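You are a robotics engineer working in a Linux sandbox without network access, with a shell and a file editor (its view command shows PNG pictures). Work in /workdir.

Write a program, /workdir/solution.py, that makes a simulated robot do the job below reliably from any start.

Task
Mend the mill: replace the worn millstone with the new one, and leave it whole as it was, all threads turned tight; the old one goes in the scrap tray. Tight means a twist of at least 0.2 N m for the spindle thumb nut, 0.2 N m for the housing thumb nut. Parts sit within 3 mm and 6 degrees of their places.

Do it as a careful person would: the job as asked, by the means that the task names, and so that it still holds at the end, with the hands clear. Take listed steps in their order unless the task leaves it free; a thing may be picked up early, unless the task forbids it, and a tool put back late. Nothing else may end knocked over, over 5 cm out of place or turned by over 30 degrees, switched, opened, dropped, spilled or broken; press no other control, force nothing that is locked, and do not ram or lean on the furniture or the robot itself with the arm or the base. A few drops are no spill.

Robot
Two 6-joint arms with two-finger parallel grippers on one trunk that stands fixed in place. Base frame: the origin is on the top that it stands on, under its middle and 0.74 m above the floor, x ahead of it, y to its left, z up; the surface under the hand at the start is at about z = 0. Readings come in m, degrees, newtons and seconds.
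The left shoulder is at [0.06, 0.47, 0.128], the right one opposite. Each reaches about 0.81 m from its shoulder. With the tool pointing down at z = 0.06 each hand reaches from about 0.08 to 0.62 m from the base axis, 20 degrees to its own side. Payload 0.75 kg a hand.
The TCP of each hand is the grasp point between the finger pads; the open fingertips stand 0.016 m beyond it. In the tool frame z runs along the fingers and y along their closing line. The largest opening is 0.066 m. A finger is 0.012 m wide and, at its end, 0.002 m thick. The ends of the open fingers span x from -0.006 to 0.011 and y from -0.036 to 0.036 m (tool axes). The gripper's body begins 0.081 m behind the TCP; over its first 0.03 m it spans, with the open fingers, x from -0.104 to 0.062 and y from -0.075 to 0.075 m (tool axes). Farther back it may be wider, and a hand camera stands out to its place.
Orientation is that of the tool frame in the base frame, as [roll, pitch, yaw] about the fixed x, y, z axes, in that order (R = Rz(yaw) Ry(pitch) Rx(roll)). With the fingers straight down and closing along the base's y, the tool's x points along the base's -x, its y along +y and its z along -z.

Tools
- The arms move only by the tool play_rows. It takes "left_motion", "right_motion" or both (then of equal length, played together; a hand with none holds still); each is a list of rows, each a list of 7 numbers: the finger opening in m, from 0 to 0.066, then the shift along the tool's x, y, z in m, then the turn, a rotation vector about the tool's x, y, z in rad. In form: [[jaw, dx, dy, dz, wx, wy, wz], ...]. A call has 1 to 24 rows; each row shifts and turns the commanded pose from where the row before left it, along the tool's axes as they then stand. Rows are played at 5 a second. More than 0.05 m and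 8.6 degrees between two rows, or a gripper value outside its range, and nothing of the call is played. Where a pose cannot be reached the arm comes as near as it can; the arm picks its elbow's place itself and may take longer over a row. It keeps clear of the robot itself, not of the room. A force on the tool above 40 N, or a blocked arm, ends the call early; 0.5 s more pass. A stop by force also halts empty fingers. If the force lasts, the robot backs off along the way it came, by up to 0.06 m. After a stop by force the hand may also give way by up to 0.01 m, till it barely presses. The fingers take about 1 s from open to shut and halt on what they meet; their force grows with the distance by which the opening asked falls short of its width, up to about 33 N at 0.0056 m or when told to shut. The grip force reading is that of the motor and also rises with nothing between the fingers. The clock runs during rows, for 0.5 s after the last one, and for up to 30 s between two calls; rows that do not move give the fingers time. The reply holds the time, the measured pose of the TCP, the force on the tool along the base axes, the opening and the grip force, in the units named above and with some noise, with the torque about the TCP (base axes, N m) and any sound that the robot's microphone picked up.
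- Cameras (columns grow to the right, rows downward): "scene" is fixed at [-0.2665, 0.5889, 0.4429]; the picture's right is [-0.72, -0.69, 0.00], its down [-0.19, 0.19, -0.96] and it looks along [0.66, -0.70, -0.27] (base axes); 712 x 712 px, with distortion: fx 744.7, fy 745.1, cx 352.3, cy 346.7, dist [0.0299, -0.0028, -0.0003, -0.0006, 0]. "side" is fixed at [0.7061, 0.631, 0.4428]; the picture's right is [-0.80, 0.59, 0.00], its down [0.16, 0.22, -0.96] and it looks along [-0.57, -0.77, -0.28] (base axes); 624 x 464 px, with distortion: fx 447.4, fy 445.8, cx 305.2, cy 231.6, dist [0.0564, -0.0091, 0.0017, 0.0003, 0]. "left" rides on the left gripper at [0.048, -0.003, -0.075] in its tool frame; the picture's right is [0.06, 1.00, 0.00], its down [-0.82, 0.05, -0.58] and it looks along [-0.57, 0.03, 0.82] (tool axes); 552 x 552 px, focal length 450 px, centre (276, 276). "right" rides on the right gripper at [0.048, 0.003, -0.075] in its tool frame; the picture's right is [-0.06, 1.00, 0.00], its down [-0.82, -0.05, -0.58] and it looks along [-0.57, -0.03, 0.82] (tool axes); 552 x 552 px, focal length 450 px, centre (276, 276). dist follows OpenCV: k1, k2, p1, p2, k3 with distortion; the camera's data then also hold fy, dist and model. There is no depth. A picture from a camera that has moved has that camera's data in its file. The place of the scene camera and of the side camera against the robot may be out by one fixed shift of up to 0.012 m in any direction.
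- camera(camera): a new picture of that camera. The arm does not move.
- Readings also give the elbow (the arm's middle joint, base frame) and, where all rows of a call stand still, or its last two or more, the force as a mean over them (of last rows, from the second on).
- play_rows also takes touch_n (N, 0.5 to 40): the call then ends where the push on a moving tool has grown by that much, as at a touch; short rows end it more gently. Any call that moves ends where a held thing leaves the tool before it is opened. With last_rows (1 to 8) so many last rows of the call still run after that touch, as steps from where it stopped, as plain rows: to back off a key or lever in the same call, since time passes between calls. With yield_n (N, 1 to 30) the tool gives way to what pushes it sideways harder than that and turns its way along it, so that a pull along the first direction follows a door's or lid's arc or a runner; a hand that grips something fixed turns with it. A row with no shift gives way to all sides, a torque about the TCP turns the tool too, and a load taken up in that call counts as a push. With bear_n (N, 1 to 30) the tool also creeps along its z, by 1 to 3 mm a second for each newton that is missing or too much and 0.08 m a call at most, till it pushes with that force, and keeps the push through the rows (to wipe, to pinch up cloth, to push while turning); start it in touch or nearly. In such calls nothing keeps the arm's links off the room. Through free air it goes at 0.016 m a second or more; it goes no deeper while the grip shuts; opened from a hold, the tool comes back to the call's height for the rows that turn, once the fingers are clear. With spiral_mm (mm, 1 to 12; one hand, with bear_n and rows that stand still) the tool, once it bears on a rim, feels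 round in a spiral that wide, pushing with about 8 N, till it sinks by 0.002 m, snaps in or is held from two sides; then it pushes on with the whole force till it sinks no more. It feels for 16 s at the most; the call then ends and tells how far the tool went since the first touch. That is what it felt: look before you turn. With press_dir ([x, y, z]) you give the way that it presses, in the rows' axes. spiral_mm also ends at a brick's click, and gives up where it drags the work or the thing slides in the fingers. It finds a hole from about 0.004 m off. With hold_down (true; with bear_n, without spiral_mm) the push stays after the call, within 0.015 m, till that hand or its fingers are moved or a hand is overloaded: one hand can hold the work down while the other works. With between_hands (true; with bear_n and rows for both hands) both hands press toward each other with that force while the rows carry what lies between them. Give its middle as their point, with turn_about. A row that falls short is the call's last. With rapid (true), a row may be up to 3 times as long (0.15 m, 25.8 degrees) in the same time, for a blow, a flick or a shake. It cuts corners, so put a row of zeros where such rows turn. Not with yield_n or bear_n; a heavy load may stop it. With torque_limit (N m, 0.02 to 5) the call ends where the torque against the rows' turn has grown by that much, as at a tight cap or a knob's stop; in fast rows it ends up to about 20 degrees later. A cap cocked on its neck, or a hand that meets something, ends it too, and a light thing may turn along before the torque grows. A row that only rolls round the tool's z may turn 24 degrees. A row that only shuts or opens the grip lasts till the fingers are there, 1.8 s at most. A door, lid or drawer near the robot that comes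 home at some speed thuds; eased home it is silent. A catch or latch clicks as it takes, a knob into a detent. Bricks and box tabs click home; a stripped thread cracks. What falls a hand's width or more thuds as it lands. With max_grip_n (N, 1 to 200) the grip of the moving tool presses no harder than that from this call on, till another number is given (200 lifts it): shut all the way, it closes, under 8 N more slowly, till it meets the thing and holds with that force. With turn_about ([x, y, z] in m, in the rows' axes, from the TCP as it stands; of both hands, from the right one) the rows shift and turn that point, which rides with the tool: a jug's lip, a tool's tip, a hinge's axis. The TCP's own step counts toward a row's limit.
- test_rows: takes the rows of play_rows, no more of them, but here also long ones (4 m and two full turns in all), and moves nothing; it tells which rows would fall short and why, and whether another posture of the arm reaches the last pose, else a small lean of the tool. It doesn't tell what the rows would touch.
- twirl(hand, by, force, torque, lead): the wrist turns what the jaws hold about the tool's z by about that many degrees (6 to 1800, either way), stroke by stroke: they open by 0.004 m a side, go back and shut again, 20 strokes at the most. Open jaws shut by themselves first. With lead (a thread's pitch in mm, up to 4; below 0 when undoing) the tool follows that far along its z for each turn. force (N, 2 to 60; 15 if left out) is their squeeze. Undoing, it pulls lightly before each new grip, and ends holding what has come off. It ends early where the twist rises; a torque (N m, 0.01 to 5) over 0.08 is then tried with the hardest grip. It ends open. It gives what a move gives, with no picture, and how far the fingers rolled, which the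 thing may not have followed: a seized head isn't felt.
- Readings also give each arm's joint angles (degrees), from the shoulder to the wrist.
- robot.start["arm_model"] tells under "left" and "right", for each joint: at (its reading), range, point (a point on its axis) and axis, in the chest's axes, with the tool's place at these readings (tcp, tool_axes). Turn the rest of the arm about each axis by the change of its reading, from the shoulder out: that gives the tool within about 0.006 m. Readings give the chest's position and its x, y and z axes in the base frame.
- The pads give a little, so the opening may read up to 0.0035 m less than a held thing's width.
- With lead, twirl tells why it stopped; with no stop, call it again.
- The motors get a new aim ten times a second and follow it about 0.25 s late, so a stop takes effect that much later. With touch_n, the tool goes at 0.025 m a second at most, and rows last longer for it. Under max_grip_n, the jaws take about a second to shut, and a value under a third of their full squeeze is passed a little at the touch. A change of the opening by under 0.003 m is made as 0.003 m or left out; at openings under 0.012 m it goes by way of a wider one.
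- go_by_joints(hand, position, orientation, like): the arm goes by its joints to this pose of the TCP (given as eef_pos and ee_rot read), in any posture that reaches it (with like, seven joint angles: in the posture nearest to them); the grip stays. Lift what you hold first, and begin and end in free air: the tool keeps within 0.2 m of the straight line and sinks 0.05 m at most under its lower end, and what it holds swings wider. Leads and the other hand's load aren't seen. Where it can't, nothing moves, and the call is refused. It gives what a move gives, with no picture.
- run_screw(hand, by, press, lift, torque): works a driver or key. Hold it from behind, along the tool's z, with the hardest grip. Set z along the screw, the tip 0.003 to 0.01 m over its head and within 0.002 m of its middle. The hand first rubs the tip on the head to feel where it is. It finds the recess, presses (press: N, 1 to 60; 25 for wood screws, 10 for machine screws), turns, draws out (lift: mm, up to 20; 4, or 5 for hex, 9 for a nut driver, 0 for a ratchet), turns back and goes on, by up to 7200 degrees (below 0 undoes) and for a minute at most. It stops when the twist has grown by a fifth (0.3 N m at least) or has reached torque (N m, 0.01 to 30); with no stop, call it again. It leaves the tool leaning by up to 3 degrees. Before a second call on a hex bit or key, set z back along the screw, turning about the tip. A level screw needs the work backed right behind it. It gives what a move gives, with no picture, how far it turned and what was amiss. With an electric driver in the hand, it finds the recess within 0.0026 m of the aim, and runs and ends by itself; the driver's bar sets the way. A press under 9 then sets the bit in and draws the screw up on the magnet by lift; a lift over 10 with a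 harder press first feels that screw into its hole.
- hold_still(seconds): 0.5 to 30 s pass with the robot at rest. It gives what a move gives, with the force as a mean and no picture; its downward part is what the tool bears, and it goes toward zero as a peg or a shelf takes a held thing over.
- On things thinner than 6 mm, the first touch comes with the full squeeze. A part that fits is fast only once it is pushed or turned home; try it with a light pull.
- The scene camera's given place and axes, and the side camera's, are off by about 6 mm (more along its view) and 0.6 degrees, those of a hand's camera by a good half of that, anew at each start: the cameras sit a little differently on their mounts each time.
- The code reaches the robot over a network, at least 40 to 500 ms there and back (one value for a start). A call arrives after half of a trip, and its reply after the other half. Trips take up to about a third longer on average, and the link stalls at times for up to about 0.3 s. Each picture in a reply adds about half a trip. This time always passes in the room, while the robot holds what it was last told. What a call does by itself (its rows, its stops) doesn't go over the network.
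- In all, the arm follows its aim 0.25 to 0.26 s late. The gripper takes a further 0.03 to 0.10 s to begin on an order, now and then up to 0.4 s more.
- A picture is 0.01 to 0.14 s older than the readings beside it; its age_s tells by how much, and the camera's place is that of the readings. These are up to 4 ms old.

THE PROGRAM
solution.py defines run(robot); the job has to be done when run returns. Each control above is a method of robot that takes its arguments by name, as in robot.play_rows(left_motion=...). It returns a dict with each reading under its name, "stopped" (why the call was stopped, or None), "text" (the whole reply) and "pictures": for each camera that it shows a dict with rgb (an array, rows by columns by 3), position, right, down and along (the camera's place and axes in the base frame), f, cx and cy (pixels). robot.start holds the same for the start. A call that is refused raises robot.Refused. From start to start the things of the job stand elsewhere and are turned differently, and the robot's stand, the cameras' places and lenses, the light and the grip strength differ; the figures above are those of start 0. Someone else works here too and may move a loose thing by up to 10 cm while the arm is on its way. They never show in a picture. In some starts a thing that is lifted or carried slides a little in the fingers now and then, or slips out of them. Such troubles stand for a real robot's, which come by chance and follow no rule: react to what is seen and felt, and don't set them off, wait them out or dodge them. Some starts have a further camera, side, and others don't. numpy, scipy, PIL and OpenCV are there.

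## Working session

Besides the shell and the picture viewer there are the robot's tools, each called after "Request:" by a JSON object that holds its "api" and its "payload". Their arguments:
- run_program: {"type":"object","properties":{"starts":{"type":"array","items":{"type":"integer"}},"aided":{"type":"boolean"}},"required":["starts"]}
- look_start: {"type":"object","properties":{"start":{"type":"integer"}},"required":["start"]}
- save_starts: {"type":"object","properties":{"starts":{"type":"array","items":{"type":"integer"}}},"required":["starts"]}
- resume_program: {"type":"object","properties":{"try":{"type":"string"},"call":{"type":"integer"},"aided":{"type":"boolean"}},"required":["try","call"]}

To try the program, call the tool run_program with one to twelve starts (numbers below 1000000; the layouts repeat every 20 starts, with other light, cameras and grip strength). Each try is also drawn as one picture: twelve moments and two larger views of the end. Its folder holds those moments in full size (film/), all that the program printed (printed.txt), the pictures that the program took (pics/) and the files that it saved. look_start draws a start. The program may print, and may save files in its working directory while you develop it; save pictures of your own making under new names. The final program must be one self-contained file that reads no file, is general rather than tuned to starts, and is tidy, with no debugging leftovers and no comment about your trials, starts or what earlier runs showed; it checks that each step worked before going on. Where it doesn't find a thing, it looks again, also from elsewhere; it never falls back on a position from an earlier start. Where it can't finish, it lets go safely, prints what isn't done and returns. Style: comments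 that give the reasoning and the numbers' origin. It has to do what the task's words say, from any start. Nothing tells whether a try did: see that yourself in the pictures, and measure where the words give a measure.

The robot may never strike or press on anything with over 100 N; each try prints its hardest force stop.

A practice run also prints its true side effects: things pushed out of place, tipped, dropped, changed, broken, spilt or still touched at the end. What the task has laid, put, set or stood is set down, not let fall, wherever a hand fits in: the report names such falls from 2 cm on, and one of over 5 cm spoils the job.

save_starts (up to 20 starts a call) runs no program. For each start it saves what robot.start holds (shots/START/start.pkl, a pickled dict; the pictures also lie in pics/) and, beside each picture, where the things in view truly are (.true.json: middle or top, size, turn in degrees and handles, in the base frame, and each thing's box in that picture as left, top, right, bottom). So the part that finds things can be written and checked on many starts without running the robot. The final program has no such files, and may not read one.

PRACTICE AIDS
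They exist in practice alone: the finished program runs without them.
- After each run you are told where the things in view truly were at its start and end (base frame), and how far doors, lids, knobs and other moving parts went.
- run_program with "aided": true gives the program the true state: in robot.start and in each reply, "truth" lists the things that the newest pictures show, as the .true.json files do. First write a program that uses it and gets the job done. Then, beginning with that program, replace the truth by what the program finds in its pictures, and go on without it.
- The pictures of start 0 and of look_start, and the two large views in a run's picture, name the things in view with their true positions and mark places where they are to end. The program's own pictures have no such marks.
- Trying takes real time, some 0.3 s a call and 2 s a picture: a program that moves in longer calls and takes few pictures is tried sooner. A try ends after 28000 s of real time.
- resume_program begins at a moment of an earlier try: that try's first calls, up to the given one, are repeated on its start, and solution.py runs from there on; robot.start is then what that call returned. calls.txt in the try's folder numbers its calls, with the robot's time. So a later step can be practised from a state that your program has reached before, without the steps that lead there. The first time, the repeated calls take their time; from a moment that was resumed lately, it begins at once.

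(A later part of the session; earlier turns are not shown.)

```bash
cd /workdir; ls; ls runs; wc -l src/*.py dev/*.py
```

```text
dev
pics
runs
shots
solution.py
src
start0
002_start0
003_start0
003_start15
003_start2
003_start9
004_start2
004_start3
005_start0
006_start0
007_start0
008_start0
009_start0
010_start20
010_start22
010_start29
010_start35
    98 src/a_geometry.py
   187 src/b_vision.py
   126 src/c_shapes.py
   227 src/d_arm.py
   286 src/e_bench.py
   396 src/f_job.py
    27 dev/ba.py
    48 dev/ba2.py
     7 dev/build.py
    18 dev/crop.py
    17 dev/fake.py
    52 dev/harness.py
    26 dev/kin.py
    16 dev/lib.py
    79 dev/mock.py
    27 dev/model0.py
    13 dev/mont.py
    19 dev/show.py
    21 dev/t1.py
    20 dev/t10.py
    23 dev/t11.py
    32 dev/t12.py
    13 dev/t13.py
    18 dev/t14.py
    22 dev/t15.py
    23 dev/t2.py
    52 dev/t3.py
    14 dev/t4.py
    31 dev/t5.py
    26 dev/t6.py
    12 dev/t7.py
    21 dev/t8.py
    16 dev/t9.py
   153 dev/v0.py
    52 dev/x1.py
    21 dev/x2.py
    24 dev/x3.py
    25 dev/x4.py
    69 dev/xc.py
    83 dev/xd.py
  2440 total
```

```bash
cd /workdir; cat src/a_geometry.py src/b_vision.py src/c_shapes.py
```

```text
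import itertools

import cv2
import numpy as np
from scipy.spatial import ConvexHull
from scipy.spatial.transform import Rotation

norm = np.linalg.norm


# ---------------------------------------------------------------- poses (4 x 4)

def turn(vector):
    return Rotation.from_rotvec(vector).as_matrix()


def frame(place=(0, 0, 0), axes=None):
    T = np.eye(4)
    T[:3, 3] = place
    if axes is not None:
        T[:3, :3] = axes
    return T


def inv(T):
    return frame(-T[:3, :3].T @ T[:3, 3], T[:3, :3].T)


def apply(T, points):
    return np.asarray(points) @ T[:3, :3].T + T[:3, 3]


def twist(T):
    """A pose as six numbers, shift and rotation vector; nudge is the way back."""
    return np.r_[T[:3, 3], Rotation.from_matrix(T[:3, :3]).as_rotvec()]


def nudge(x):
    return frame(x[:3], turn(x[3:]))


def gap(T, U):
    """Shift and turn that lead from U to T, in the axes that both are given in."""
    return twist(frame(T[:3, 3] - U[:3, 3], T[:3, :3] @ U[:3, :3].T))


def moved(T, x):
    return frame(T[:3, 3] + x[:3], turn(x[3:]) @ T[:3, :3])


def raised(T, height):
    return frame((0, 0, height)) @ T


def spin(angle):
    return frame(axes=turn((0, 0, angle)))


def heading(T):
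    return np.arctan2(T[1, 0] - T[0, 1], T[0, 0] + T[1, 1])


def facing(T):
    """The yaw of a tool pose, as downward takes it."""
    return np.arctan2(-T[0, 1], T[1, 1])


def tilt(T):
    return np.arccos(np.clip(T[2, 2], -1, 1))


def wrap(angle, period=2 * np.pi):
    return (angle + period / 2) % period - period / 2


def downward(place, yaw, lean=0.):
    """Tool pose with the fingers down, their tips leaning out towards yaw."""
    return frame(place, turn((0, 0, yaw)) @ turn((0, -lean, 0)) @ np.diag([-1., 1, -1]))


def spread(shift, angle):
    """Covariance of a pose from standard deviations in m and degrees."""
    return np.diag(np.r_[np.ones(3) * shift, np.radians(np.ones(3) * angle)] ** 2)


def grid(reach, step, axes=np.eye(3)):
    """Shifts on a square grid in the plane of the first two of these axes."""
    marks = np.linspace(-reach, reach, 2 * int(round(reach / step)) + 1)
    return np.array(np.meshgrid(marks, marks)).reshape(2, -1).T @ axes[:3, :2].T


def carried(doubt, T):
    """The covariance of a frame's pose, in the own axes of something that rides on it at T."""
    R = T[:3, :3].T
    A = np.block([[R, R @ np.cross(T[:3, 3], np.eye(3))], [np.zeros((3, 3)), R]])
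    return A @ doubt @ A.T


# ---------------------------------------------------------------- finding outlines in pictures

def shade(rgb):
    """Log brightness and two log colour ratios: their steps at an edge hardly
    depend on the light or on a camera's colour cast."""
    log = np.log(np.asarray(rgb, np.float32) + 20)
    return np.stack([0.35 * log.mean(-1), log[..., 0] - log[..., 1],
                     0.8 * (log[..., 1] - log[..., 2])], -1)


SHADES = {name: shade(rgb) for name, rgb in dict(
    wood=(230, 170, 100), green=(70, 120, 75), grey=(190, 170, 145), white=(225, 205, 175),
    black=(50, 40, 35), stone=(235, 205, 155), worn=(150, 100, 60), red=(200, 45, 35),
    brass=(160, 105, 15), steel=(200, 185, 165)).items()}


class Piece:
    """A convex piece of a thing. A 'solid' shows its outline and hides what is behind
    it, a 'screen' only hides; a 'face' is a bright top, a 'hole' a dark opening, and a
    'throat' a hole deep inside a hollow thing."""

    def __init__(self, points, colour, kind='solid', weight=1.):
        self.points, self.colour, self.kind, self.weight = points, colour, kind, weight
        self.planes = None
        if kind in ('solid', 'screen'):
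            planes = ConvexHull(points).equations
            self.planes = planes[np.unique(np.round(planes, 4), axis=0, return_index=True)[1]]

    def distance(self, points):
        """About how far each point lies outside the piece."""
        return (points @ self.planes[:, :3].T + self.planes[:, 3]).max(1)

    def depth(self, T, rays):
        """Depth at which rays from the camera enter the piece, which lies at T."""
        normals = self.planes[:, :3] @ T[:3, :3].T
        slope = rays @ normals.T
        slope[np.abs(slope) < 1e-12] = 1e-12
        depth = (normals @ T[:3, 3] - self.planes[:, 3]) / slope
        enter = np.where(slope < 0, depth, 0).max(1)
        leave = np.where(slope > 0, depth, np.inf).min(1)
        return np.where(enter < leave, enter, np.inf)


class View:
    """A hand camera's picture. All poses in here are in the camera's frame."""

    def __init__(self, picture):
        self.rgb, self.f = picture['rgb'], picture['f']
        self.centre = np.array([picture['cx'], picture['cy']]) - 0.5
        self.size = np.array(self.rgb.shape[1::-1])
        self.shades = shade(cv2.GaussianBlur(self.rgb.astype(np.float32), (0, 0), 0.8))
        self.slopes = {}

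    def pixels(self, points):
        return points[..., :2] / np.maximum(points[..., 2:], 1e-3) * self.f + self.centre

    def rays(self, uv):
        return np.concatenate([(uv - self.centre) / self.f, np.ones(uv.shape[:-1] + (1,))], -1)

    def inside(self, uv, margin=4):
        return ((uv > margin) & (uv < self.size - 1 - margin)).all(-1)

    def sample(self, uv, image=None):
        uv = uv.astype(np.float32)
        return cv2.remap(self.shades if image is None else image, uv[..., 0], uv[..., 1],
                         cv2.INTER_LINEAR, borderMode=cv2.BORDER_REPLICATE)

    def red(self, T, reach):
        """The share of red in a square around a pose. Its two colour ratios differ by
        about 0.7, those of light and dark wood by under 0.2."""
        uv = self.pixels(apply(T, grid(reach, reach / 5)))
        return ((self.sample(uv[None])[0] @ (0, 1, -1) > 0.4) & self.inside(uv)).mean()

    def outline(self, piece, T, spacing):
        """Points along the piece's outline, and the outward direction in the picture."""
        corners = apply(T, piece.points)
        if corners[:, 2].min() < 0.008:
            return np.zeros((0, 3)), np.zeros((0, 2))
        uv = self.pixels(corners)
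        i = cv2.convexHull(uv.astype(np.float32), returnPoints=False)[:, 0]
        j = np.roll(i, -1)
        sides = uv[j] - uv[i]
        lengths = norm(sides, axis=1) + 1e-9
        ends = np.r_[0, np.cumsum(lengths)]
        count = int(np.clip(ends[-1] / spacing, 14, 900))
        along = (np.arange(count) + 0.5) * ends[-1] / count
        k = np.searchsorted(ends, along) - 1
        i, j, t = i[k], j[k], (along - ends[k]) / lengths[k]
        t = (t * corners[i, 2] / (t * corners[i, 2] + (1 - t) * corners[j, 2]))[:, None]
        points = piece.points[i] * (1 - t) + piece.points[j] * t
        outward = sides[k, ::-1] * (1, -1) / lengths[k, None]
        outward *= np.sign(((uv[i] - uv.mean(0)) * outward).sum())
        seen = self.inside(self.pixels(apply(T, points)))
        return points[seen], outward[seen]

    def edges(self, pieces, T, others=(), spacing=5):
        """The visible part of the pieces' outlines: points, outward directions, the change
        of shade to expect across them, and weights. others are (piece, pose) pairs."""
        shown = [p for p in pieces if p.kind != 'screen']
        outlines = [self.outline(p, T, spacing) for p in shown]
        points, outward = (np.vstack(part) for part in zip(*outlines))
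        owner = np.repeat(np.arange(len(shown)), [len(o[0]) for o in outlines])
        solids = [(p, U) for p, U in [(p, T) for p in pieces] + list(others)
                  if p.planes is not None]
        depth = apply(T, points)[:, 2]
        uv = self.pixels(apply(T, points))
        on, outside, within = (
            np.array([p.depth(U, self.rays(uv + step * outward)) for p, U in solids])
            for step in (0, 3, -3))
        own = np.array([[p is q and U is T for q in shown] for p, U in solids])[:, owner]
        colours = np.array([p.colour for p, _ in solids] + ['wood'])
        for k, piece in enumerate(shown):
            if piece.kind == 'throat':
                own[np.ix_(colours[:-1] == piece.colour, owner == k)] = True
        keep = np.where(own, np.inf, on).min(0) > depth - 0.0008
        keep &= np.where(own, np.inf, np.minimum(outside, within)).min(0) > depth - 0.008
        behind = np.where(np.isfinite(outside.min(0)), outside.argmin(0), -1)
        change = np.array([SHADES[c] for c in colours])[behind]
        for k, piece in enumerate(shown):
            mine = owner == k
            alike = colours[behind[mine]] == piece.colour
            if piece.kind == 'solid':
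                change[mine] -= SHADES[piece.colour]
                keep[mine] &= ~alike
            elif piece.kind == 'face':
                change[mine] = (-1, 0, 0)
                keep[mine] &= alike & (outside[:, mine].min(0) < depth[mine] + 0.008)
            else:
                change[mine] = (1, 0, 0)
        change = change[keep] / norm(change[keep], axis=1, keepdims=True)
        weights = np.array([p.weight for p in shown])[owner[keep]]
        return points[keep], outward[keep], change, weights

    def scan(self, pieces, T, others, shifts, blur=2.5):
        """Tries the outline at each of many shifts. Returns the pose at which the picture
        steps most as expected along it, and a score from 0 to 1."""
        if blur not in self.slopes:
            soft = cv2.GaussianBlur(self.shades, (0, 0), blur) * blur / 8
            self.slopes[blur] = cv2.Sobel(soft, -1, 1, 0), cv2.Sobel(soft, -1, 0, 1)
        points, outward, change, _ = self.edges(pieces, T, others, spacing=8)
        if len(points) < 12:
            return T, 0.
        uv = self.pixels(apply(T, points) + shifts[:, None])
        slope = sum(self.sample(uv, s) * outward[:, k:k + 1] for k, s in enumerate(self.slopes[blur]))
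        scores = (np.clip((slope * change).sum(-1) / 0.05, 0, 1) * self.inside(uv)).mean(1)
        return frame(shifts[scores.argmax()]) @ T, scores.max()

    def crossings(self, uv, outward, change, reach):
        """Places and strengths of the edges on a short line across each outline point."""
        steps = np.arange(-reach - 2., reach + 3)
        line = uv[:, None] + steps[:, None] * outward[:, None]
        aside = (outward[:, ::-1] * (1, -1))[:, None]
        shades = sum(self.sample(line + k * aside) for k in (-1.5, 0, 1.5)) / 3
        rise = np.einsum('ntc,nc->nt', shades[:, 2:] - shades[:, :-2], change)
        before, mid, after = rise[:, :-2], rise[:, 1:-1], rise[:, 2:]
        peak = (mid >= before) & (mid > after) & (mid > 0.025) & (mid > 0.35 * rise.max(1)[:, None])
        fine = 0.5 * (before - after) / np.minimum(before - 2 * mid + after, -1e-9)
        return steps[2:-2] + np.clip(fine, -0.5, 0.5), np.where(peak, mid, 0)

    def fit(self, pieces, T, doubt, others=(), prior=None, reaches=(12, 8, 4, 3)):
        """Pulls the outline onto the picture's edges, searching less far (pixels) in each
        round; doubt is the covariance of the prior, in the thing's own axes. Returns the
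        pose, its covariance, and the share and number of outline points that found an edge."""
        prior = T if prior is None else prior
        stiffness = np.linalg.inv(doubt)
        for reach in reaches:
            points, outward, change, weights = self.edges(pieces, T, others)
            if len(points) < 12:
                return T, doubt, 0., 0
            uv = self.pixels(apply(T, points))
            places, strengths = self.crossings(uv, outward, change, reach)
            for scale in np.geomspace(0.6 * reach, max(0.6, 0.2 * reach), 5):
                X = apply(T, points)
                miss = places - ((self.pixels(X) - uv) * outward).sum(1)[:, None]
                trust = np.sqrt(np.minimum(strengths / 0.3, 1)) / (1 + (miss / scale) ** 2) ** 2
                best = np.arange(len(points)), trust.argmax(1)
                miss, trust = miss[best], trust[best] * weights / max(1.5, 2 * scale) ** 2
                push = np.c_[outward, -(outward * X[:, :2]).sum(1) / X[:, 2]] * self.f / X[:, 2:]
                push = push @ T[:3, :3]
                J = np.c_[push, np.cross(points, push)]
                total = J.T @ (J * trust[:, None]) + stiffness
                pull = J.T @ (trust * miss) - stiffness @ twist(inv(prior) @ T)
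                T = T @ nudge(np.linalg.solve(total, pull))
        found = (trust > 0) & (np.abs(miss) < np.maximum(1.5, 0.0004 * self.f / X[:, 2]))
        return T, np.linalg.inv(total), np.average(found, weights=weights), found.sum()


# ---------------------------------------------------------------- the things
# Sizes were measured from hand camera pictures. The mill's frame has its origin on
# the table under the spindle, y along the two studs and x away from the robot.

BOARD = 0.014       # top of the work board
DECK = 0.099        # top of the mill's body
STUD = 0.076        # from the spindle to each stud
TRAY_FLOOR = 0.004
OPEN = 0.066        # the fingers' widest


def ring(radius, z, y=0.):
    angles = np.arange(40) * np.pi / 20
    return np.c_[radius * np.cos(angles), y + radius * np.sin(angles), np.full(40, z)]


def lathe(*profile, y=0.):
    return np.vstack([ring(radius, z, y) for radius, z in profile])


def rod(radius, low, high, y=0.):
    return lathe((radius, low), (radius, high), y=y)


def block(low, high, radius=1e-4):
    """A box with rounded edges."""
    ways = np.array([w for w in np.ndindex(3, 3, 3) if max(w) == 2], float)
    ways *= radius / norm(ways, axis=1, keepdims=True)
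    return np.vstack([np.where(side, high, low) + (ways - radius) * (2 * np.array(side) - 1)
                      for side in np.ndindex(2, 2, 2)])


def fingers(opening, kind='screen'):
    """The two fingers in the tool frame; as a screen they are given a safety margin."""
    margin = 0.0012 if kind == 'screen' else 0.
    corners = ((0.0049, -margin, 0.016), (0.0049, 0.0015 + margin, 0.016),
               (0.0236, 0.0042 - margin, -0.045), (0.0158, 0.0317 + margin, -0.045))
    return [Piece(np.array([(0.0034 + x * (width + margin), side * (opening / 2 + y), z + margin)
                            for x in (1, -1) for width, y, z in corners]), 'black', kind)
            for side in (1, -1)]


def hand_points(opening):
    """Points on the fingers and on the underside of the gripper's body, for keeping clear."""
    points = [grid(1, 1 / 8) * (0.083, 0.075, 0) + (-0.021, 0, -0.081)]
    for finger in fingers(opening, 'solid'):
        tips, roots = finger.points[[0, 1, 4, 5]], finger.points[[2, 3, 6, 7]]
        points += [tips + (roots - tips) * t for t in np.linspace(0, 1.5, 10)]
    return np.vstack(points)


def pin(radius, low, high, y=0.):
    return Piece(lathe((radius, low), (radius, high - 0.0015), (radius - 0.0008, high), y=y), 'steel')


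def wheel(colour, radius, bore, low, high):
    return [Piece(rod(radius, low, high), colour), Piece(ring(radius, high), colour, 'face'),
            Piece(ring(bore, high), colour, 'hole')]


BODY = [Piece(block((-0.0545, -0.0995, 0.016), (0.0545, 0.0995, 0.099), 0.006), 'green'),
        Piece(rod(0.0219, 0.099, 0.103), 'steel'), pin(0.00375, 0.103, 0.135),
        pin(0.0029, 0.099, 0.119, STUD), pin(0.0029, 0.099, 0.119, -STUD)]
HOUSING = [Piece(np.vstack([rod(0.0399, 0, 0.006), rod(0.0134, 0, 0.006, STUD),
                            rod(0.0134, 0, 0.006, -STUD)]), 'grey'),
           Piece(rod(0.0362, 0.006, 0.036), 'grey'), Piece(rod(0.0252, 0.036, 0.062), 'grey'),
           Piece(ring(0.0179, 0.062), 'grey', 'hole'),
           Piece(ring(0.0039, 0.006, STUD), 'grey', 'hole'),
           Piece(ring(0.0039, 0.006, -STUD), 'grey', 'hole')]
FUNNEL = [Piece(rod(0.017, 0, 0.012), 'white'), Piece(rod(0.0252, 0.012, 0.0217), 'white'),
          Piece(lathe((0.0252, 0.0217), (0.0505, 0.0499), (0.0505, 0.072)), 'white'),
          Piece(ring(0.0505, 0.072), 'white', 'face'), Piece(ring(0.0465, 0.072), 'white', 'hole'),
          Piece(ring(0.0136, 0.022), 'white', 'throat')]
NUT = [Piece(rod(0.0076, 0, 0.0092), 'black')] + wheel('black', 0.01305, 0.0032, 0.0092, 0.020)
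SPINDLE_NUT = [Piece(rod(0.0076, 0, 0.0068), 'brass')] + wheel('brass', 0.01305, 0.0041, 0.0068, 0.018)
WORN_STONE = wheel('worn', 0.028, 0.0044, 0, 0.020)
NEW_STONE = wheel('stone', 0.028, 0.0044, 0, 0.020)
TRAY = [Piece(block(low, high, 0.002), 'red') for low, high in (
    ((-0.047, -0.057, 0), (0.047, 0.057, 0.004)),
    ((-0.049, -0.059, 0.002), (-0.045, 0.059, 0.028)), ((0.045, -0.059, 0.002), (0.049, 0.059, 0.028)),
    ((-0.049, -0.059, 0.002), (0.049, -0.055, 0.028)), ((-0.049, 0.055, 0.002), (0.049, 0.059, 0.028)))]


class Thing:
    """A part, with its origin in the middle of its underside.

    pose is in the mill's frame, or in the tool frame while an arm holds it, or None while it
    is not known. seat is its place in the mill. The fingers take it where it is width wide,
    with the TCP at hold, as [off its axis, up]. On its way in it meets its stud or rim at
    entry above the seat, and slides down to rest above the seat, where a thread begins."""

    def __init__(self, name, pieces, seat=None, width=0., hold=(0, 0), entry=0., rest=0.):
        self.name, self.pieces = name, pieces
        self.width, self.hold, self.entry, self.rest = width, hold, entry, rest
        self.opening = min(OPEN, width + 0.016)     # of the fingers, to take it or let it go
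        self.seat = self.pose = None if seat is None else frame(seat)
        self.seated, self.holder, self.tight = seat is not None, None, True
        self.taken = None           # how it lay in the fingers when they shut
        self.last = np.eye(4)       # where it was when it got lost
        self.points = np.vstack([p.points for p in pieces])
        self.radius = norm(self.points[:, :2], axis=1).max()
        self.height = self.points[:, 2].max()
        self.round = np.ptp(self.points[:, 1]) < 1.05 * np.ptp(self.points[:, 0])

    @property
    def place(self):
        """Its pose in the mill's frame, held or not."""
        return self.holder.pose @ self.pose if self.holder else self.pose

    @property
    def lying(self):
        return self.pose is not None and not self.seated and not self.holder

    def leave(self, pose):
        """Notes that it now stands by itself at pose, or with None, that it is lost."""
        if self.pose is not None:
            self.last = self.place
        if self.holder:
            self.holder.held = None
        self.pose, self.holder, self.seated = pose, None, False


class Trouble(Exception):
    """A step did not go as it should."""
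```

```bash
cd /workdir; cat src/d_arm.py src/e_bench.py
```

```text
# ---------------------------------------------------------------- an arm

JOINTS = [0, 1, 3, 4, 5, 6]     # of the seven readings, the third is no real joint
# Measured by stepping the joints to and fro: each stops this far short of its aim,
FRICTION = np.radians([0.22, 0.6, 0.43, 0.2, 0.25, 0.35])
# and the weight bends it by this much for each metre of lever.
SOFTNESS = np.radians([0, 2.4, 1.5, 0, 1.5, 0])


class Chain:
    """Kinematics in the base frame, from the arm model of the start."""

    def __init__(self, start, hand):
        model, chest = start['arm_model'][hand], np.array(start['chest position'])
        self.zero = np.radians(model['at'])[JOINTS]
        self.limits = np.radians(model['range'])[JOINTS]
        self.points = np.array(model['point'])[JOINTS] + chest
        self.axes = np.array(model['axis'])[JOINTS]
        self.axes /= norm(self.axes, axis=1, keepdims=True)
        self.tool = frame(model['tcp'] + chest, Rotation.from_matrix(
            np.array(model['tool_axes']).T).as_matrix())

    def forward(self, q):
        """The tool's pose and its Jacobian."""
        G, axes, points = np.eye(4), [], []
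        for axis, point, R in zip(self.axes, self.points, turn(self.axes * (q - self.zero)[:, None])):
            axes.append(G[:3, :3] @ axis)
            points.append(apply(G, point))
            G = G @ frame(point - R @ point, R)
        T = G @ self.tool
        return T, np.c_[np.cross(axes, T[:3, 3] - points), axes].T

    def inverse(self, T, q):
        for _ in range(40):
            U, J = self.forward(q)
            error = gap(T, U)
            if np.abs(error).max() < 1e-5:
                break
            step = np.linalg.solve(J.T @ J + 1e-5 * np.eye(6), J.T @ error)
            q = q + step / max(1, 2 * np.abs(step).max())
            q[2] = max(q[2], 0.25)      # the elbow must not pass through its stretch
        return q


class Arm:
    """An arm, moved in the mill's frame.

    The true tool lies millimetres and degrees from the read one, mostly by a fixed offset in
    each joint. Every picture of the mill refines, in a Kalman filter, these offsets, the
    robot's place against the mill, and a small rest that holds only near the present pose."""

    REST = spread(0.0007, 0.2)

    def __init__(self, robot, hand):
        self.robot, self.hand = robot, hand
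        self.side = 1 if hand == 'left' else -1
        self.chain = Chain(robot.start, hand)
        self.wrist = np.sign(self.chain.axes[5] @ self.chain.tool[:3, 2])
        self.note(robot.start)
        self.jaw, self.held = self.opening, None
        self.drag = np.zeros(6)                 # the way each joint last went, -1 to 1
        self.aim = self.q - self.droop(self.q)  # what the motors are believed to aim at
        self.base, self.state = np.eye(4), np.zeros(18)
        self.doubt = np.zeros((18, 18))
        self.doubt[:6, :6] = np.diag(np.radians([1.5, 1.5, 1.5, 2.5, 2, 2.5]) ** 2)
        self.doubt[6:12, 6:12] = spread((0, 0, 0.002), (0.3, 0.3, 0))
        self.doubt[12:, 12:] = self.REST
        self.learnt_at, self.sees_mill = self.q, False
        # The camera's place in the tool frame as the pictures give it, until the fingers tell better.
        self.camera = inv(self.read) @ self.camera_as_read(robot.start['pictures'][hand])
        self.camera_doubt, self.camera_fits = spread(0.003, 0.35), 0

    @staticmethod
    def camera_as_read(picture):
        axes = np.array([picture['right'], picture['down'], picture['along']]).T
        return frame(picture['position'], Rotation.from_matrix(axes).as_matrix())

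    def note(self, reply):
        axes = Rotation.from_euler('xyz', reply[self.hand + '_ee_rot'], degrees=True).as_matrix()
        self.read = frame(reply[self.hand + '_eef_pos'], axes)
        self.q = self.chain.inverse(self.read, np.radians(reply[self.hand + '_joint angles'])[JOINTS])
        self.opening = reply[self.hand + '_opening']
        self.reply = reply

    def placed(self, q, state):
        return nudge(state[6:12]) @ self.base @ self.chain.forward(q + state[:6])[0] @ nudge(state[12:])

    @property
    def pose(self):
        return self.placed(self.q, self.state)

    @property
    def stand(self):
        """The robot's base frame, as this arm has learnt it."""
        return nudge(self.state[6:12]) @ self.base

    @property
    def shoulder(self):
        return apply(self.stand, self.chain.points[1])

    def bearing(self, place):
        """The direction from the shoulder to a place: the yaw at which the wrist is not rolled."""
        way = np.subtract(place[:2], self.shoulder[:2])
        return np.arctan2(way[1], way[0])

    def joints_for(self, T, q):
        goal = inv(self.stand) @ T @ inv(nudge(self.state[12:]))
        return self.chain.inverse(goal, q + self.state[:6]) - self.state[:6]

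    def reaches(self, T):
        """True if the pose is reached with the elbow still bent and the joints off their ends."""
        way = apply(inv(self.stand), T[:3, 3]) - self.chain.points[1]
        guess = np.radians([0, 20, 70, 0, 90, 0])
        guess[0] = self.chain.axes[0, 2] * np.arctan2(way[1], way[0])
        q = self.joints_for(T, guess)
        low, high = self.chain.limits.T
        return (np.abs(gap(T, self.placed(q, self.state))).max() < 1e-3 and q[2] > np.radians(24)
                and (q > low + 0.04).all() and (q < high - 0.04).all())

    # ---- learning from pictures

    def unsettle(self, shift, angle):
        """Allows for the mill, which stands loose, to have slid by about this much."""
        self.doubt[6:12, 6:12] += spread((shift, shift, 0), (0, 0, angle))

    def expect(self):
        """Where the mill should lie in the camera's frame, and the covariance of that."""
        fade = np.exp(-norm((self.q - self.learnt_at) * (1, 1, 1, 1, 1, 0.3)) / 0.4)
        keep = np.r_[np.ones(12), np.full(6, fade)]
        self.state, self.doubt = self.state * keep, self.doubt * np.outer(keep, keep)
        self.doubt[12:, 12:] += self.REST * max(1 - fade ** 2, 0.05)
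        self.learnt_at = self.q
        pose = self.pose
        self.effect = np.array([twist(pose @ inv(self.placed(self.q, self.state + step)))
                                for step in 1e-5 * np.eye(18)]).T / 1e-5
        return inv(pose @ self.camera), self.effect @ self.doubt @ self.effect.T

    def learn(self, mill, doubt):
        """Takes in the mill's fitted pose and covariance, which already include the prior."""
        prior = self.effect @ self.doubt @ self.effect.T
        gain = self.doubt @ self.effect.T @ np.linalg.inv(prior)
        for _ in range(3):
            self.state = self.state + gain @ twist(self.pose @ self.camera @ mill)
        self.doubt = self.doubt - gain @ (prior - doubt) @ gain.T

    def find_fingers(self, view):
        """Finds how the camera sits on its mount from where the open fingers appear."""
        shape, prior = fingers(self.opening, 'solid'), inv(self.camera)
        start = prior if self.camera_fits else view.scan(shape, prior, (), grid(0.008, 0.0005))[0]
        T, doubt, share, _ = view.fit(shape, start, self.camera_doubt, prior=prior,
                                      reaches=(20, 12, 8, 4, 3))
        if share > 0.6:
            self.camera, self.camera_doubt = inv(T), doubt + spread(0.0002, 0.05)
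            self.camera_fits += 1
        return share

    # ---- moving

    def droop(self, q):
        return -SOFTNESS * self.chain.forward(q)[1][2]

    def play(self, rows, **options):
        """Plays rows of six numbers with the present grip. Returns why they stopped, if they did."""
        for k in range(0, len(rows), 24):
            motion = [[float(self.jaw)] + [float(x) for x in row] for row in rows[k:k + 24]]
            self.note(self.robot.play_rows(**{self.hand + '_motion': motion}, **options))
            if self.reply['stopped']:
                # A stop makes the measured pose the commanded one.
                self.drag, self.aim = np.zeros(6), self.q - self.droop(self.q)
                break
        stopped, thing = self.reply['stopped'] or '', self.held
        if thing and ('left the tool' in stopped or self.opening < thing.width - 0.008):
            thing.leave(None)
            raise Trouble(f'the {thing.name} slipped out of the fingers')
        return stopped

    def go(self, *goals, step=0.03, loaded=False, **options):
        """Moves along straight lines through the goals, slowing down at each. Each joint is
        aimed ahead by its friction and droop. Unless the tool bears on something, the error
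        that is left corrects the belief about the aim, so a second call comes nearer."""
        rows, q, here = [], self.q, self.pose
        aimed = self.chain.forward(self.aim)[0]
        for goal in goals:
            way = gap(goal, here)
            length = max(norm(way[:3]) / step, norm(way[3:]) / 0.11, 1e-6)
            marks = np.linspace(0, 1, int(np.ceil(length)) + 1)[1:]
            for mark in np.r_[marks[:-1], 1 - np.array([0.4, 0.12, 0]) / len(marks)]:
                before, q = q, self.joints_for(moved(here, mark * way), q)
                self.drag = np.clip(self.drag + (q - before) / np.radians(0.08), -1, 1)
                self.aim = q - self.droop(q) + FRICTION * self.drag
                before, aimed = aimed, self.chain.forward(self.aim)[0]
                row = twist(inv(before) @ aimed)
                parts = int(max(norm(row[:3]) / 0.048, norm(row[3:]) / 0.145)) + 1
                rows += [row / parts] * parts
            here = goal
        stopped = self.play(rows, **options)
        if not stopped and not loaded:
            self.aim = self.aim + 0.5 * (self.q - q)
        return stopped

    def grip(self, opening):
        self.jaw = opening
        self.play([np.zeros(6)])
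        return self.opening

    @property
    def rolled(self):
        """The wrist's roll in degrees, clockwise as seen from above."""
        return np.degrees(self.wrist * self.q[5])

    def torque(self):
        """The wrist's clockwise twist at rest, its own friction included."""
        self.play([np.zeros(6)] * 2)
        return -self.read[:3, 2] @ self.reply[self.hand + '_moment']

    def roll(self, to, jaw=None, step=23.9, **options):
        """Sets the jaws, then turns the last joint alone to an angle in degrees."""
        angle = np.radians(to) - self.wrist * self.aim[5]
        count = int(abs(angle) / np.radians(step)) + 1
        rows = [(0, 0, 0, 0, 0, angle / count)] * count
        if jaw is not None:
            self.jaw, rows = jaw, [np.zeros(6)] + rows
        self.aim[5] += self.wrist * angle
        self.drag[5] = np.sign(self.wrist * angle)
        return self.play(rows, **options)


# ---------------------------------------------------------------- what is where

LEANS = (0, 0.15, 0.3, 0.45, 0.6)                               # rad; leaning out adds reach
TURNS = np.radians([0, 25, -25, 50, -50, 75, -75, 100, -100])   # rolls of the wrist, the least first


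class Bench:
    """Both arms and all that is known about the things, in the mill's frame."""

    def __init__(self, robot):
        self.robot = robot
        self.arms = Arm(robot, 'left'), Arm(robot, 'right')
        # Each hold leaves the fingertips 4 to 6 mm over what the part stands on, or, on
        # the housing's neck and the funnel's rim, as deep as their shape allows.
        self.funnel = Thing('funnel', FUNNEL, (0, 0, 0.149), 0.004, (0.0485, 0.071), 0.012)
        self.nuts = [Thing(name + ' housing nut', NUT, (0, y, 0.105), 0.0263, (0, 0.022), 0.014, 0.006)
                     for name, y in (('left', STUD), ('right', -STUD))]
        self.housing = Thing('housing', HOUSING, (0, 0, DECK), 0.0504, (0, 0.058), 0.020)
        self.spindle_nut = Thing('spindle nut', SPINDLE_NUT, (0, 0, 0.123), 0.0263, (0, 0.021),
                                 0.012, 0.0075)
        self.worn, self.new = (Thing(name, pieces, (0, 0, 0.103), 0.056, (0, 0.020), 0.032)
                               for name, pieces in (('worn stone', WORN_STONE), ('new stone', NEW_STONE)))
        self.new.leave(None)
        self.tray = Thing('scrap tray', TRAY)
        self.things = [self.funnel, *self.nuts, self.housing, self.spindle_nut, self.worn,
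                       self.new, self.tray]
        self.board = None       # the work board's pose: the mill's own as it was first found

    def nearest(self, place):
        """The arms, the one nearer to a place first."""
        return sorted(self.arms, key=lambda arm: norm(arm.shoulder - place))

    def mill(self, without=None):
        """The pieces of the mill's body and of all that sits in it."""
        return BODY + [Piece(apply(t.pose, p.points), p.colour, p.kind)
                       for t in self.things if t.seated and t is not without for p in t.pieces]

    def around(self, arm, without=None):
        """The fingers and the loose things as (piece, pose in the arm's camera) pairs."""
        tool, world = inv(arm.camera), inv(arm.pose @ arm.camera)
        pairs = [(p, tool) for p in fingers(arm.opening)]
        for t in self.things:
            if t is not without and (t.lying or t.holder):
                pairs += [(p, world @ t.place) for p in t.pieces]
        return pairs

    def level(self, place):
        """The height of what a thing would stand on at a place."""
        x, y, _ = apply(inv(self.board), (*place[:2], 0))
        if abs(place[0]) < 0.052 and abs(place[1]) < 0.097:
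            return DECK
        if self.tray.lying:
            within = apply(inv(self.tray.pose), (*place[:2], 0))
            if abs(within[0]) < 0.045 and abs(within[1]) < 0.055:
                return self.tray.pose[2, 3] + TRAY_FLOOR
        return BOARD if -0.145 < x < 0.165 and abs(y) < 0.425 else 0.

    # ---- seeing

    def picture(self, arm):
        view = View(self.robot.camera(camera=arm.hand)['pictures'][arm.hand])
        if arm.camera_fits < 3 and arm.opening > 0.06 and not arm.held:
            arm.find_fingers(view)
        return view

    def look(self, arm, without=None):
        """Takes a picture, and corrects by it the held thing's pose and the arm's own."""
        view, thing = self.picture(arm), arm.held
        # The funnel's wall is too thin for the opening alone to tell whether it is still held.
        if thing and self.sight_held(arm, view) < 0.25 and arm.opening < 0.001:
            thing.leave(None)
            raise Trouble(f'the {thing.name} is not in the fingers')
        view.mill = self.sight_mill(arm, view, without)
        view.world, view.arm = inv(arm.pose @ arm.camera), arm
        return view

    def sight_mill(self, arm, view, without=None):
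        """Fits the mill in a picture and lets the arm learn from it. False if it is not seen."""
        pieces, others = self.mill(without), self.around(arm)
        arm.unsettle(0.0002, 0.05)
        prior, doubt = arm.expect()
        for reach, least in ((0, 30), (0.02, 100)):
            start = view.scan(pieces, prior, others, grid(reach, 0.0015))[0] if reach else prior
            T, after, share, count = view.fit(pieces, start, doubt, others, prior, (18, 12, 8, 4, 3))
            surprise = twist(inv(prior) @ T)
            # A fit far from what was expected is believed only if it rests on many edges.
            likely = surprise @ np.linalg.solve(doubt, surprise) < 30
            if share > 0.5 and count > (least if likely else 150):
                arm.learn(T, after)
                return True
        return False

    def search_mill(self, arm, view):
        """Finds the mill with no idea of its place: tries every turn of it on each large
        green patch. Moves the arm's frame onto it and returns that move, or None."""
        camera = arm.pose @ arm.camera
        green = cv2.morphologyEx((view.shades[..., 1] < -0.12).astype(np.uint8),
                                 cv2.MORPH_OPEN, np.ones((5, 5)))
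        _, _, stats, middles = cv2.connectedComponentsWithStats(green)
        pieces, others, tries = self.mill(), [(p, inv(arm.camera)) for p in fingers(arm.opening)], []
        for k in 1 + np.argsort(-stats[1:, cv2.CC_STAT_AREA])[:3]:
            ray = camera[:3, :3] @ view.rays(middles[k])
            place = camera[:3, 3] + ray * (0.075 - camera[2, 3]) / min(ray[2], -1e-3)
            if stats[k, cv2.CC_STAT_AREA] > 1500 and norm(place - arm.shoulder) < 0.9:
                tries += [view.scan(pieces, inv(camera) @ frame((*place[:2], 0)) @ spin(yaw), others,
                                    grid(0.08, 0.004, inv(camera)), blur=5)
                          for yaw in np.radians(np.arange(-90, 90, 6))]
        fits = [view.fit(pieces, T, spread(0.03, 6), others, reaches=(24, 16, 12, 8, 4, 3))
                for T, _ in sorted(tries, key=lambda t: -t[1])[:5]]
        fits = [f for f in fits if f[2] > 0.6 and f[3] > 120]
        if not fits:
            return None
        T = max(fits, key=lambda f: f[2])[0]
        if abs(heading(camera @ T)) > np.pi / 2:    # it looks the same when turned half round
            T = T @ spin(np.pi)
        move = inv(frame((*(camera @ T)[:2, 3], 0)) @ spin(heading(camera @ T)))
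        arm.base, arm.state[6:12] = move @ arm.stand, 0
        arm.unsettle(0.05, 10)
        prior, doubt = arm.expect()
        arm.learn(*view.fit(pieces, T, doubt, others, prior, (4, 3))[:2])
        return move

    def sight_held(self, arm, view):
        """Finds how the thing lies in the fingers. It is expected as it was taken; if it is not
        there it has slid, which it can only do along the pads or round their closing line."""
        thing, tool = arm.held, inv(arm.camera)
        world = inv(arm.pose @ arm.camera)
        others = self.around(arm, thing) + [(p, world) for p in self.mill()]
        loose = (0.003, 4) if thing.hold[0] else (0.0012, 1.5)
        fit = view.fit(thing.pieces, tool @ thing.taken, carried(spread(*loose), thing.taken),
                       others, reaches=(16, 8, 4, 3))
        if fit[2] < 0.6:
            along = grid(0.012, 0.001, tool[:3, [0, 2]])
            starts = [view.scan(thing.pieces, tool @ frame(axes=turn((0, angle, 0))) @ thing.taken,
                                others, along) for angle in np.radians(np.arange(-32, 33, 8))]
            doubt = carried(spread((0.005, 0.001, 0.005), (3, 8, 3)), thing.taken)
            other = max((view.fit(thing.pieces, T, doubt, others, reaches=(16, 8, 4, 3))
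                         for T, _ in sorted(starts, key=lambda s: -s[1])[:3]), key=lambda f: f[2])
            if other[2] > max(fit[2] + 0.12, 0.45):
                fit, thing.taken = other, arm.camera @ other[0]
        if fit[2] > 0.35:
            thing.pose = arm.camera @ fit[0]
        return fit[2]

    def sight(self, view, thing, guess, reach=0.012):
        """Looks for a thing standing within reach of a guess. Returns its pose and how well it fits."""
        others = self.around(view.arm, thing) + [(p, view.world) for p in self.mill(thing)]
        T = view.scan(thing.pieces, view.world @ guess, others, grid(reach, 0.001, view.world))[0]
        doubt = spread((0.005, 0.005, 0.001), (0.5, 0.5, 8))
        T, _, share, count = view.fit(thing.pieces, T, doubt, others)
        T = inv(view.world) @ T
        return frame(T[:3, 3]) @ spin(heading(T)), share * (count > 25)

    def search(self, view, thing):
        """Looks for a thing all over the part of the bench that a picture shows."""
        tiles = apply(self.board, [tile for tile in grid(0.45, 0.05) if abs(tile[0]) < 0.21])
        tiles[:, 2] = [self.level(tile) for tile in tiles]
        tiles = tiles[view.inside(view.pixels(apply(view.world, tiles)), -20)]
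        if thing is self.tray:
            tiles = [tile for tile in tiles if view.red(view.world @ frame(tile), 0.035) > 0.3]
        turns = [0] if thing.round else np.radians(np.arange(-90, 90, 12))
        others, shifts = self.around(view.arm)[:2], grid(0.026, 0.002, view.world)
        tries = [view.scan(thing.pieces, view.world @ frame(tile) @ spin(heading(thing.last) + angle),
                           others, shifts) for tile in tiles for angle in turns]
        finds = []
        for T, _ in sorted(tries, key=lambda t: -t[1])[:8]:
            T = inv(view.world) @ T
            T[2, 3] = self.level(T[:3, 3])
            pose, share = self.sight(view, thing, T, 0.008)
            if share > 0.65 and self.plausible(view, thing, pose):
                finds.append((share, pose))
        if finds:
            thing.leave(max(finds, key=lambda f: f[0])[1])

    def plausible(self, view, thing, pose):
        """A find has to be mostly in view, and must not lie within something else."""
        T = view.world @ pose
        others = self.around(view.arm, thing) + [(p, view.world) for p in self.mill(thing)]
        shown, whole = (len(view.edges(thing.pieces, T, o)[0]) for o in (others, ()))
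        if shown < 0.5 * whole or view.inside(view.pixels(apply(T, thing.points))).mean() < 0.7:
            return False
        if thing is self.tray:
            return view.red(T, 0.043) > 0.35
        core = (thing.points + thing.points.mean(0)) / 2
        return self.clearance(apply(pose, core), thing) > -0.002

    def overlook(self, arm, place, angle=0., leans=(0, 0.2, -0.25, 0.4, 0.6)):
        """Looks at a place from over everything, so that it shows in the upper half of
        the picture, which the fingers leave free."""
        for lean in leans:
            tool = downward((0, 0, 0.26), arm.bearing(place) + angle, lean)
            camera = tool @ arm.camera
            ray = camera[:3, :3] @ (0, -0.25, 1)
            tool[:3, 3] += place - camera[:3, 3] - ray * (place[2] - camera[2, 3]) / ray[2]
            if arm.reaches(tool):
                self.travel(arm, tool)
                break
        return self.look(arm)

    def locate(self, arm):
        """Lets an arm find the mill, from one place after another over the middle of the bench."""
        for x, y, angle in ((0.24, 0.2, 0), (0.2, 0.1, 0), (0.2, 0.25, -0.6), (0.3, 0.3, -0.3),
                            (0.22, 0.38, 0.6), (0.15, 0.25, 0)):
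            place = apply(arm.stand, (x, y * arm.side, 0.33))
            self.travel(arm, downward(place, arm.bearing(place) + angle * arm.side))
            move = self.search_mill(arm, self.picture(arm))
            if move is not None:
                return move
        raise Trouble('the mill cannot be found')

    def survey(self):
        """Has each arm learn where the mill is, and checks on the things on its side."""
        for arm in self.arms:
            known = arm.sees_mill and self.overlook(arm, (0, 0, DECK), leans=(0.4, 0.2)).mill
            if not known:
                move = self.locate(arm)
                if self.board is None:
                    self.board = np.eye(4)
                elif arm.sees_mill and arm is self.arms[0]:
                    # The mill has been moved, so all else now lies otherwise against it.
                    self.board = move @ self.board
                    for thing in self.things:
                        thing.pose = move @ thing.pose if thing.lying else thing.pose
                arm.sees_mill = True
                self.overlook(arm, (0, 0, DECK), leans=(0.4, 0.2))
            for x, y in ((-0.08, 0.19), (0.06, 0.28)):
                view = self.overlook(arm, apply(self.board, (x, y * arm.side, BOARD)))
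                for thing in self.things:
                    if thing.pose is None or (thing.lying and self.missing(view, thing)):
                        self.search(view, thing)
        for thing in self.things:
            self.find(thing)

    def missing(self, view, thing):
        shown = view.inside(view.pixels(apply(view.world @ thing.pose, thing.points))).all()
        return shown and self.sight(view, thing, thing.pose)[1] < 0.5

    def find(self, thing):
        """Looks for a lost thing, first where it last was, then farther and farther from there."""
        last = thing.last[:3, 3] * (1, 1, 0)
        places = apply(self.board, [(x, y, 0) for x in (-0.1, 0.1) for y in np.linspace(-0.36, 0.36, 5)])
        places = [last] + sorted(places, key=lambda place: norm(place - last))
        for angle in (0, 0.7):
            for place in places:
                if thing.pose is None:
                    arm = self.nearest(place)[0]
                    self.search(self.overlook(arm, place + (0, 0, BOARD), angle * arm.side), thing)
        if thing.pose is None:
            raise Trouble(f'the {thing.name} cannot be found')

    # ---- keeping clear

    def clearance(self, points, without=None):
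        """How near these points come to the mill or to a thing that lies about."""
        pairs = [(p, np.eye(4)) for p in self.mill(without)]
        pairs += [(p, t.pose) for t in self.things if t.lying and t is not without for p in t.pieces]
        return min(p.distance(apply(inv(T), points)).min() for p, T in pairs if p.planes is not None)

    def travel(self, arm, goal, alone=True):
        """Goes up, across and down, no higher than it takes to clear everything by 18 mm.
        The other arm first makes room."""
        if alone:
            self.retire(self.arms[arm is self.arms[0]])
        points = hand_points(max(arm.opening, arm.jaw))
        if arm.held:
            points = np.vstack([points, apply(arm.held.pose, arm.held.points[::3])])
        here = arm.pose
        for height in min(here[2, 3], goal[2, 3]) + np.arange(0, 0.3, 0.01):
            begin, end = (raised(T, max(height - T[2, 3], 0)) for T in (here, goal))
            way = gap(end, begin)
            marks = np.linspace(0, 1, int(norm(way[:3]) / 0.02 + norm(way[3:]) / 0.3) + 2)
            if height > 0.315 or all(self.clearance(apply(moved(begin, t * way), points)) > 0.018
                                     for t in marks):
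                break
        corners = [T for T, U in ((begin, here), (end, goal)) if T[2, 3] > U[2, 3] + 0.002]
        if arm.go(*corners, goal):
            raise Trouble(f'the {arm.hand} arm met something on its way')

    def retire(self, arm):
        """Takes an arm out of the other's way, to its own side."""
        place = apply(arm.stand, (0.29, 0.44 * arm.side, 0.26))
        if norm((arm.pose[:3, 3] - place)[:2]) > 0.05:
            place[2] = np.clip(arm.pose[2, 3], 0.22, 0.33)
            self.travel(arm, downward(place, arm.bearing(place)), alone=False)
```

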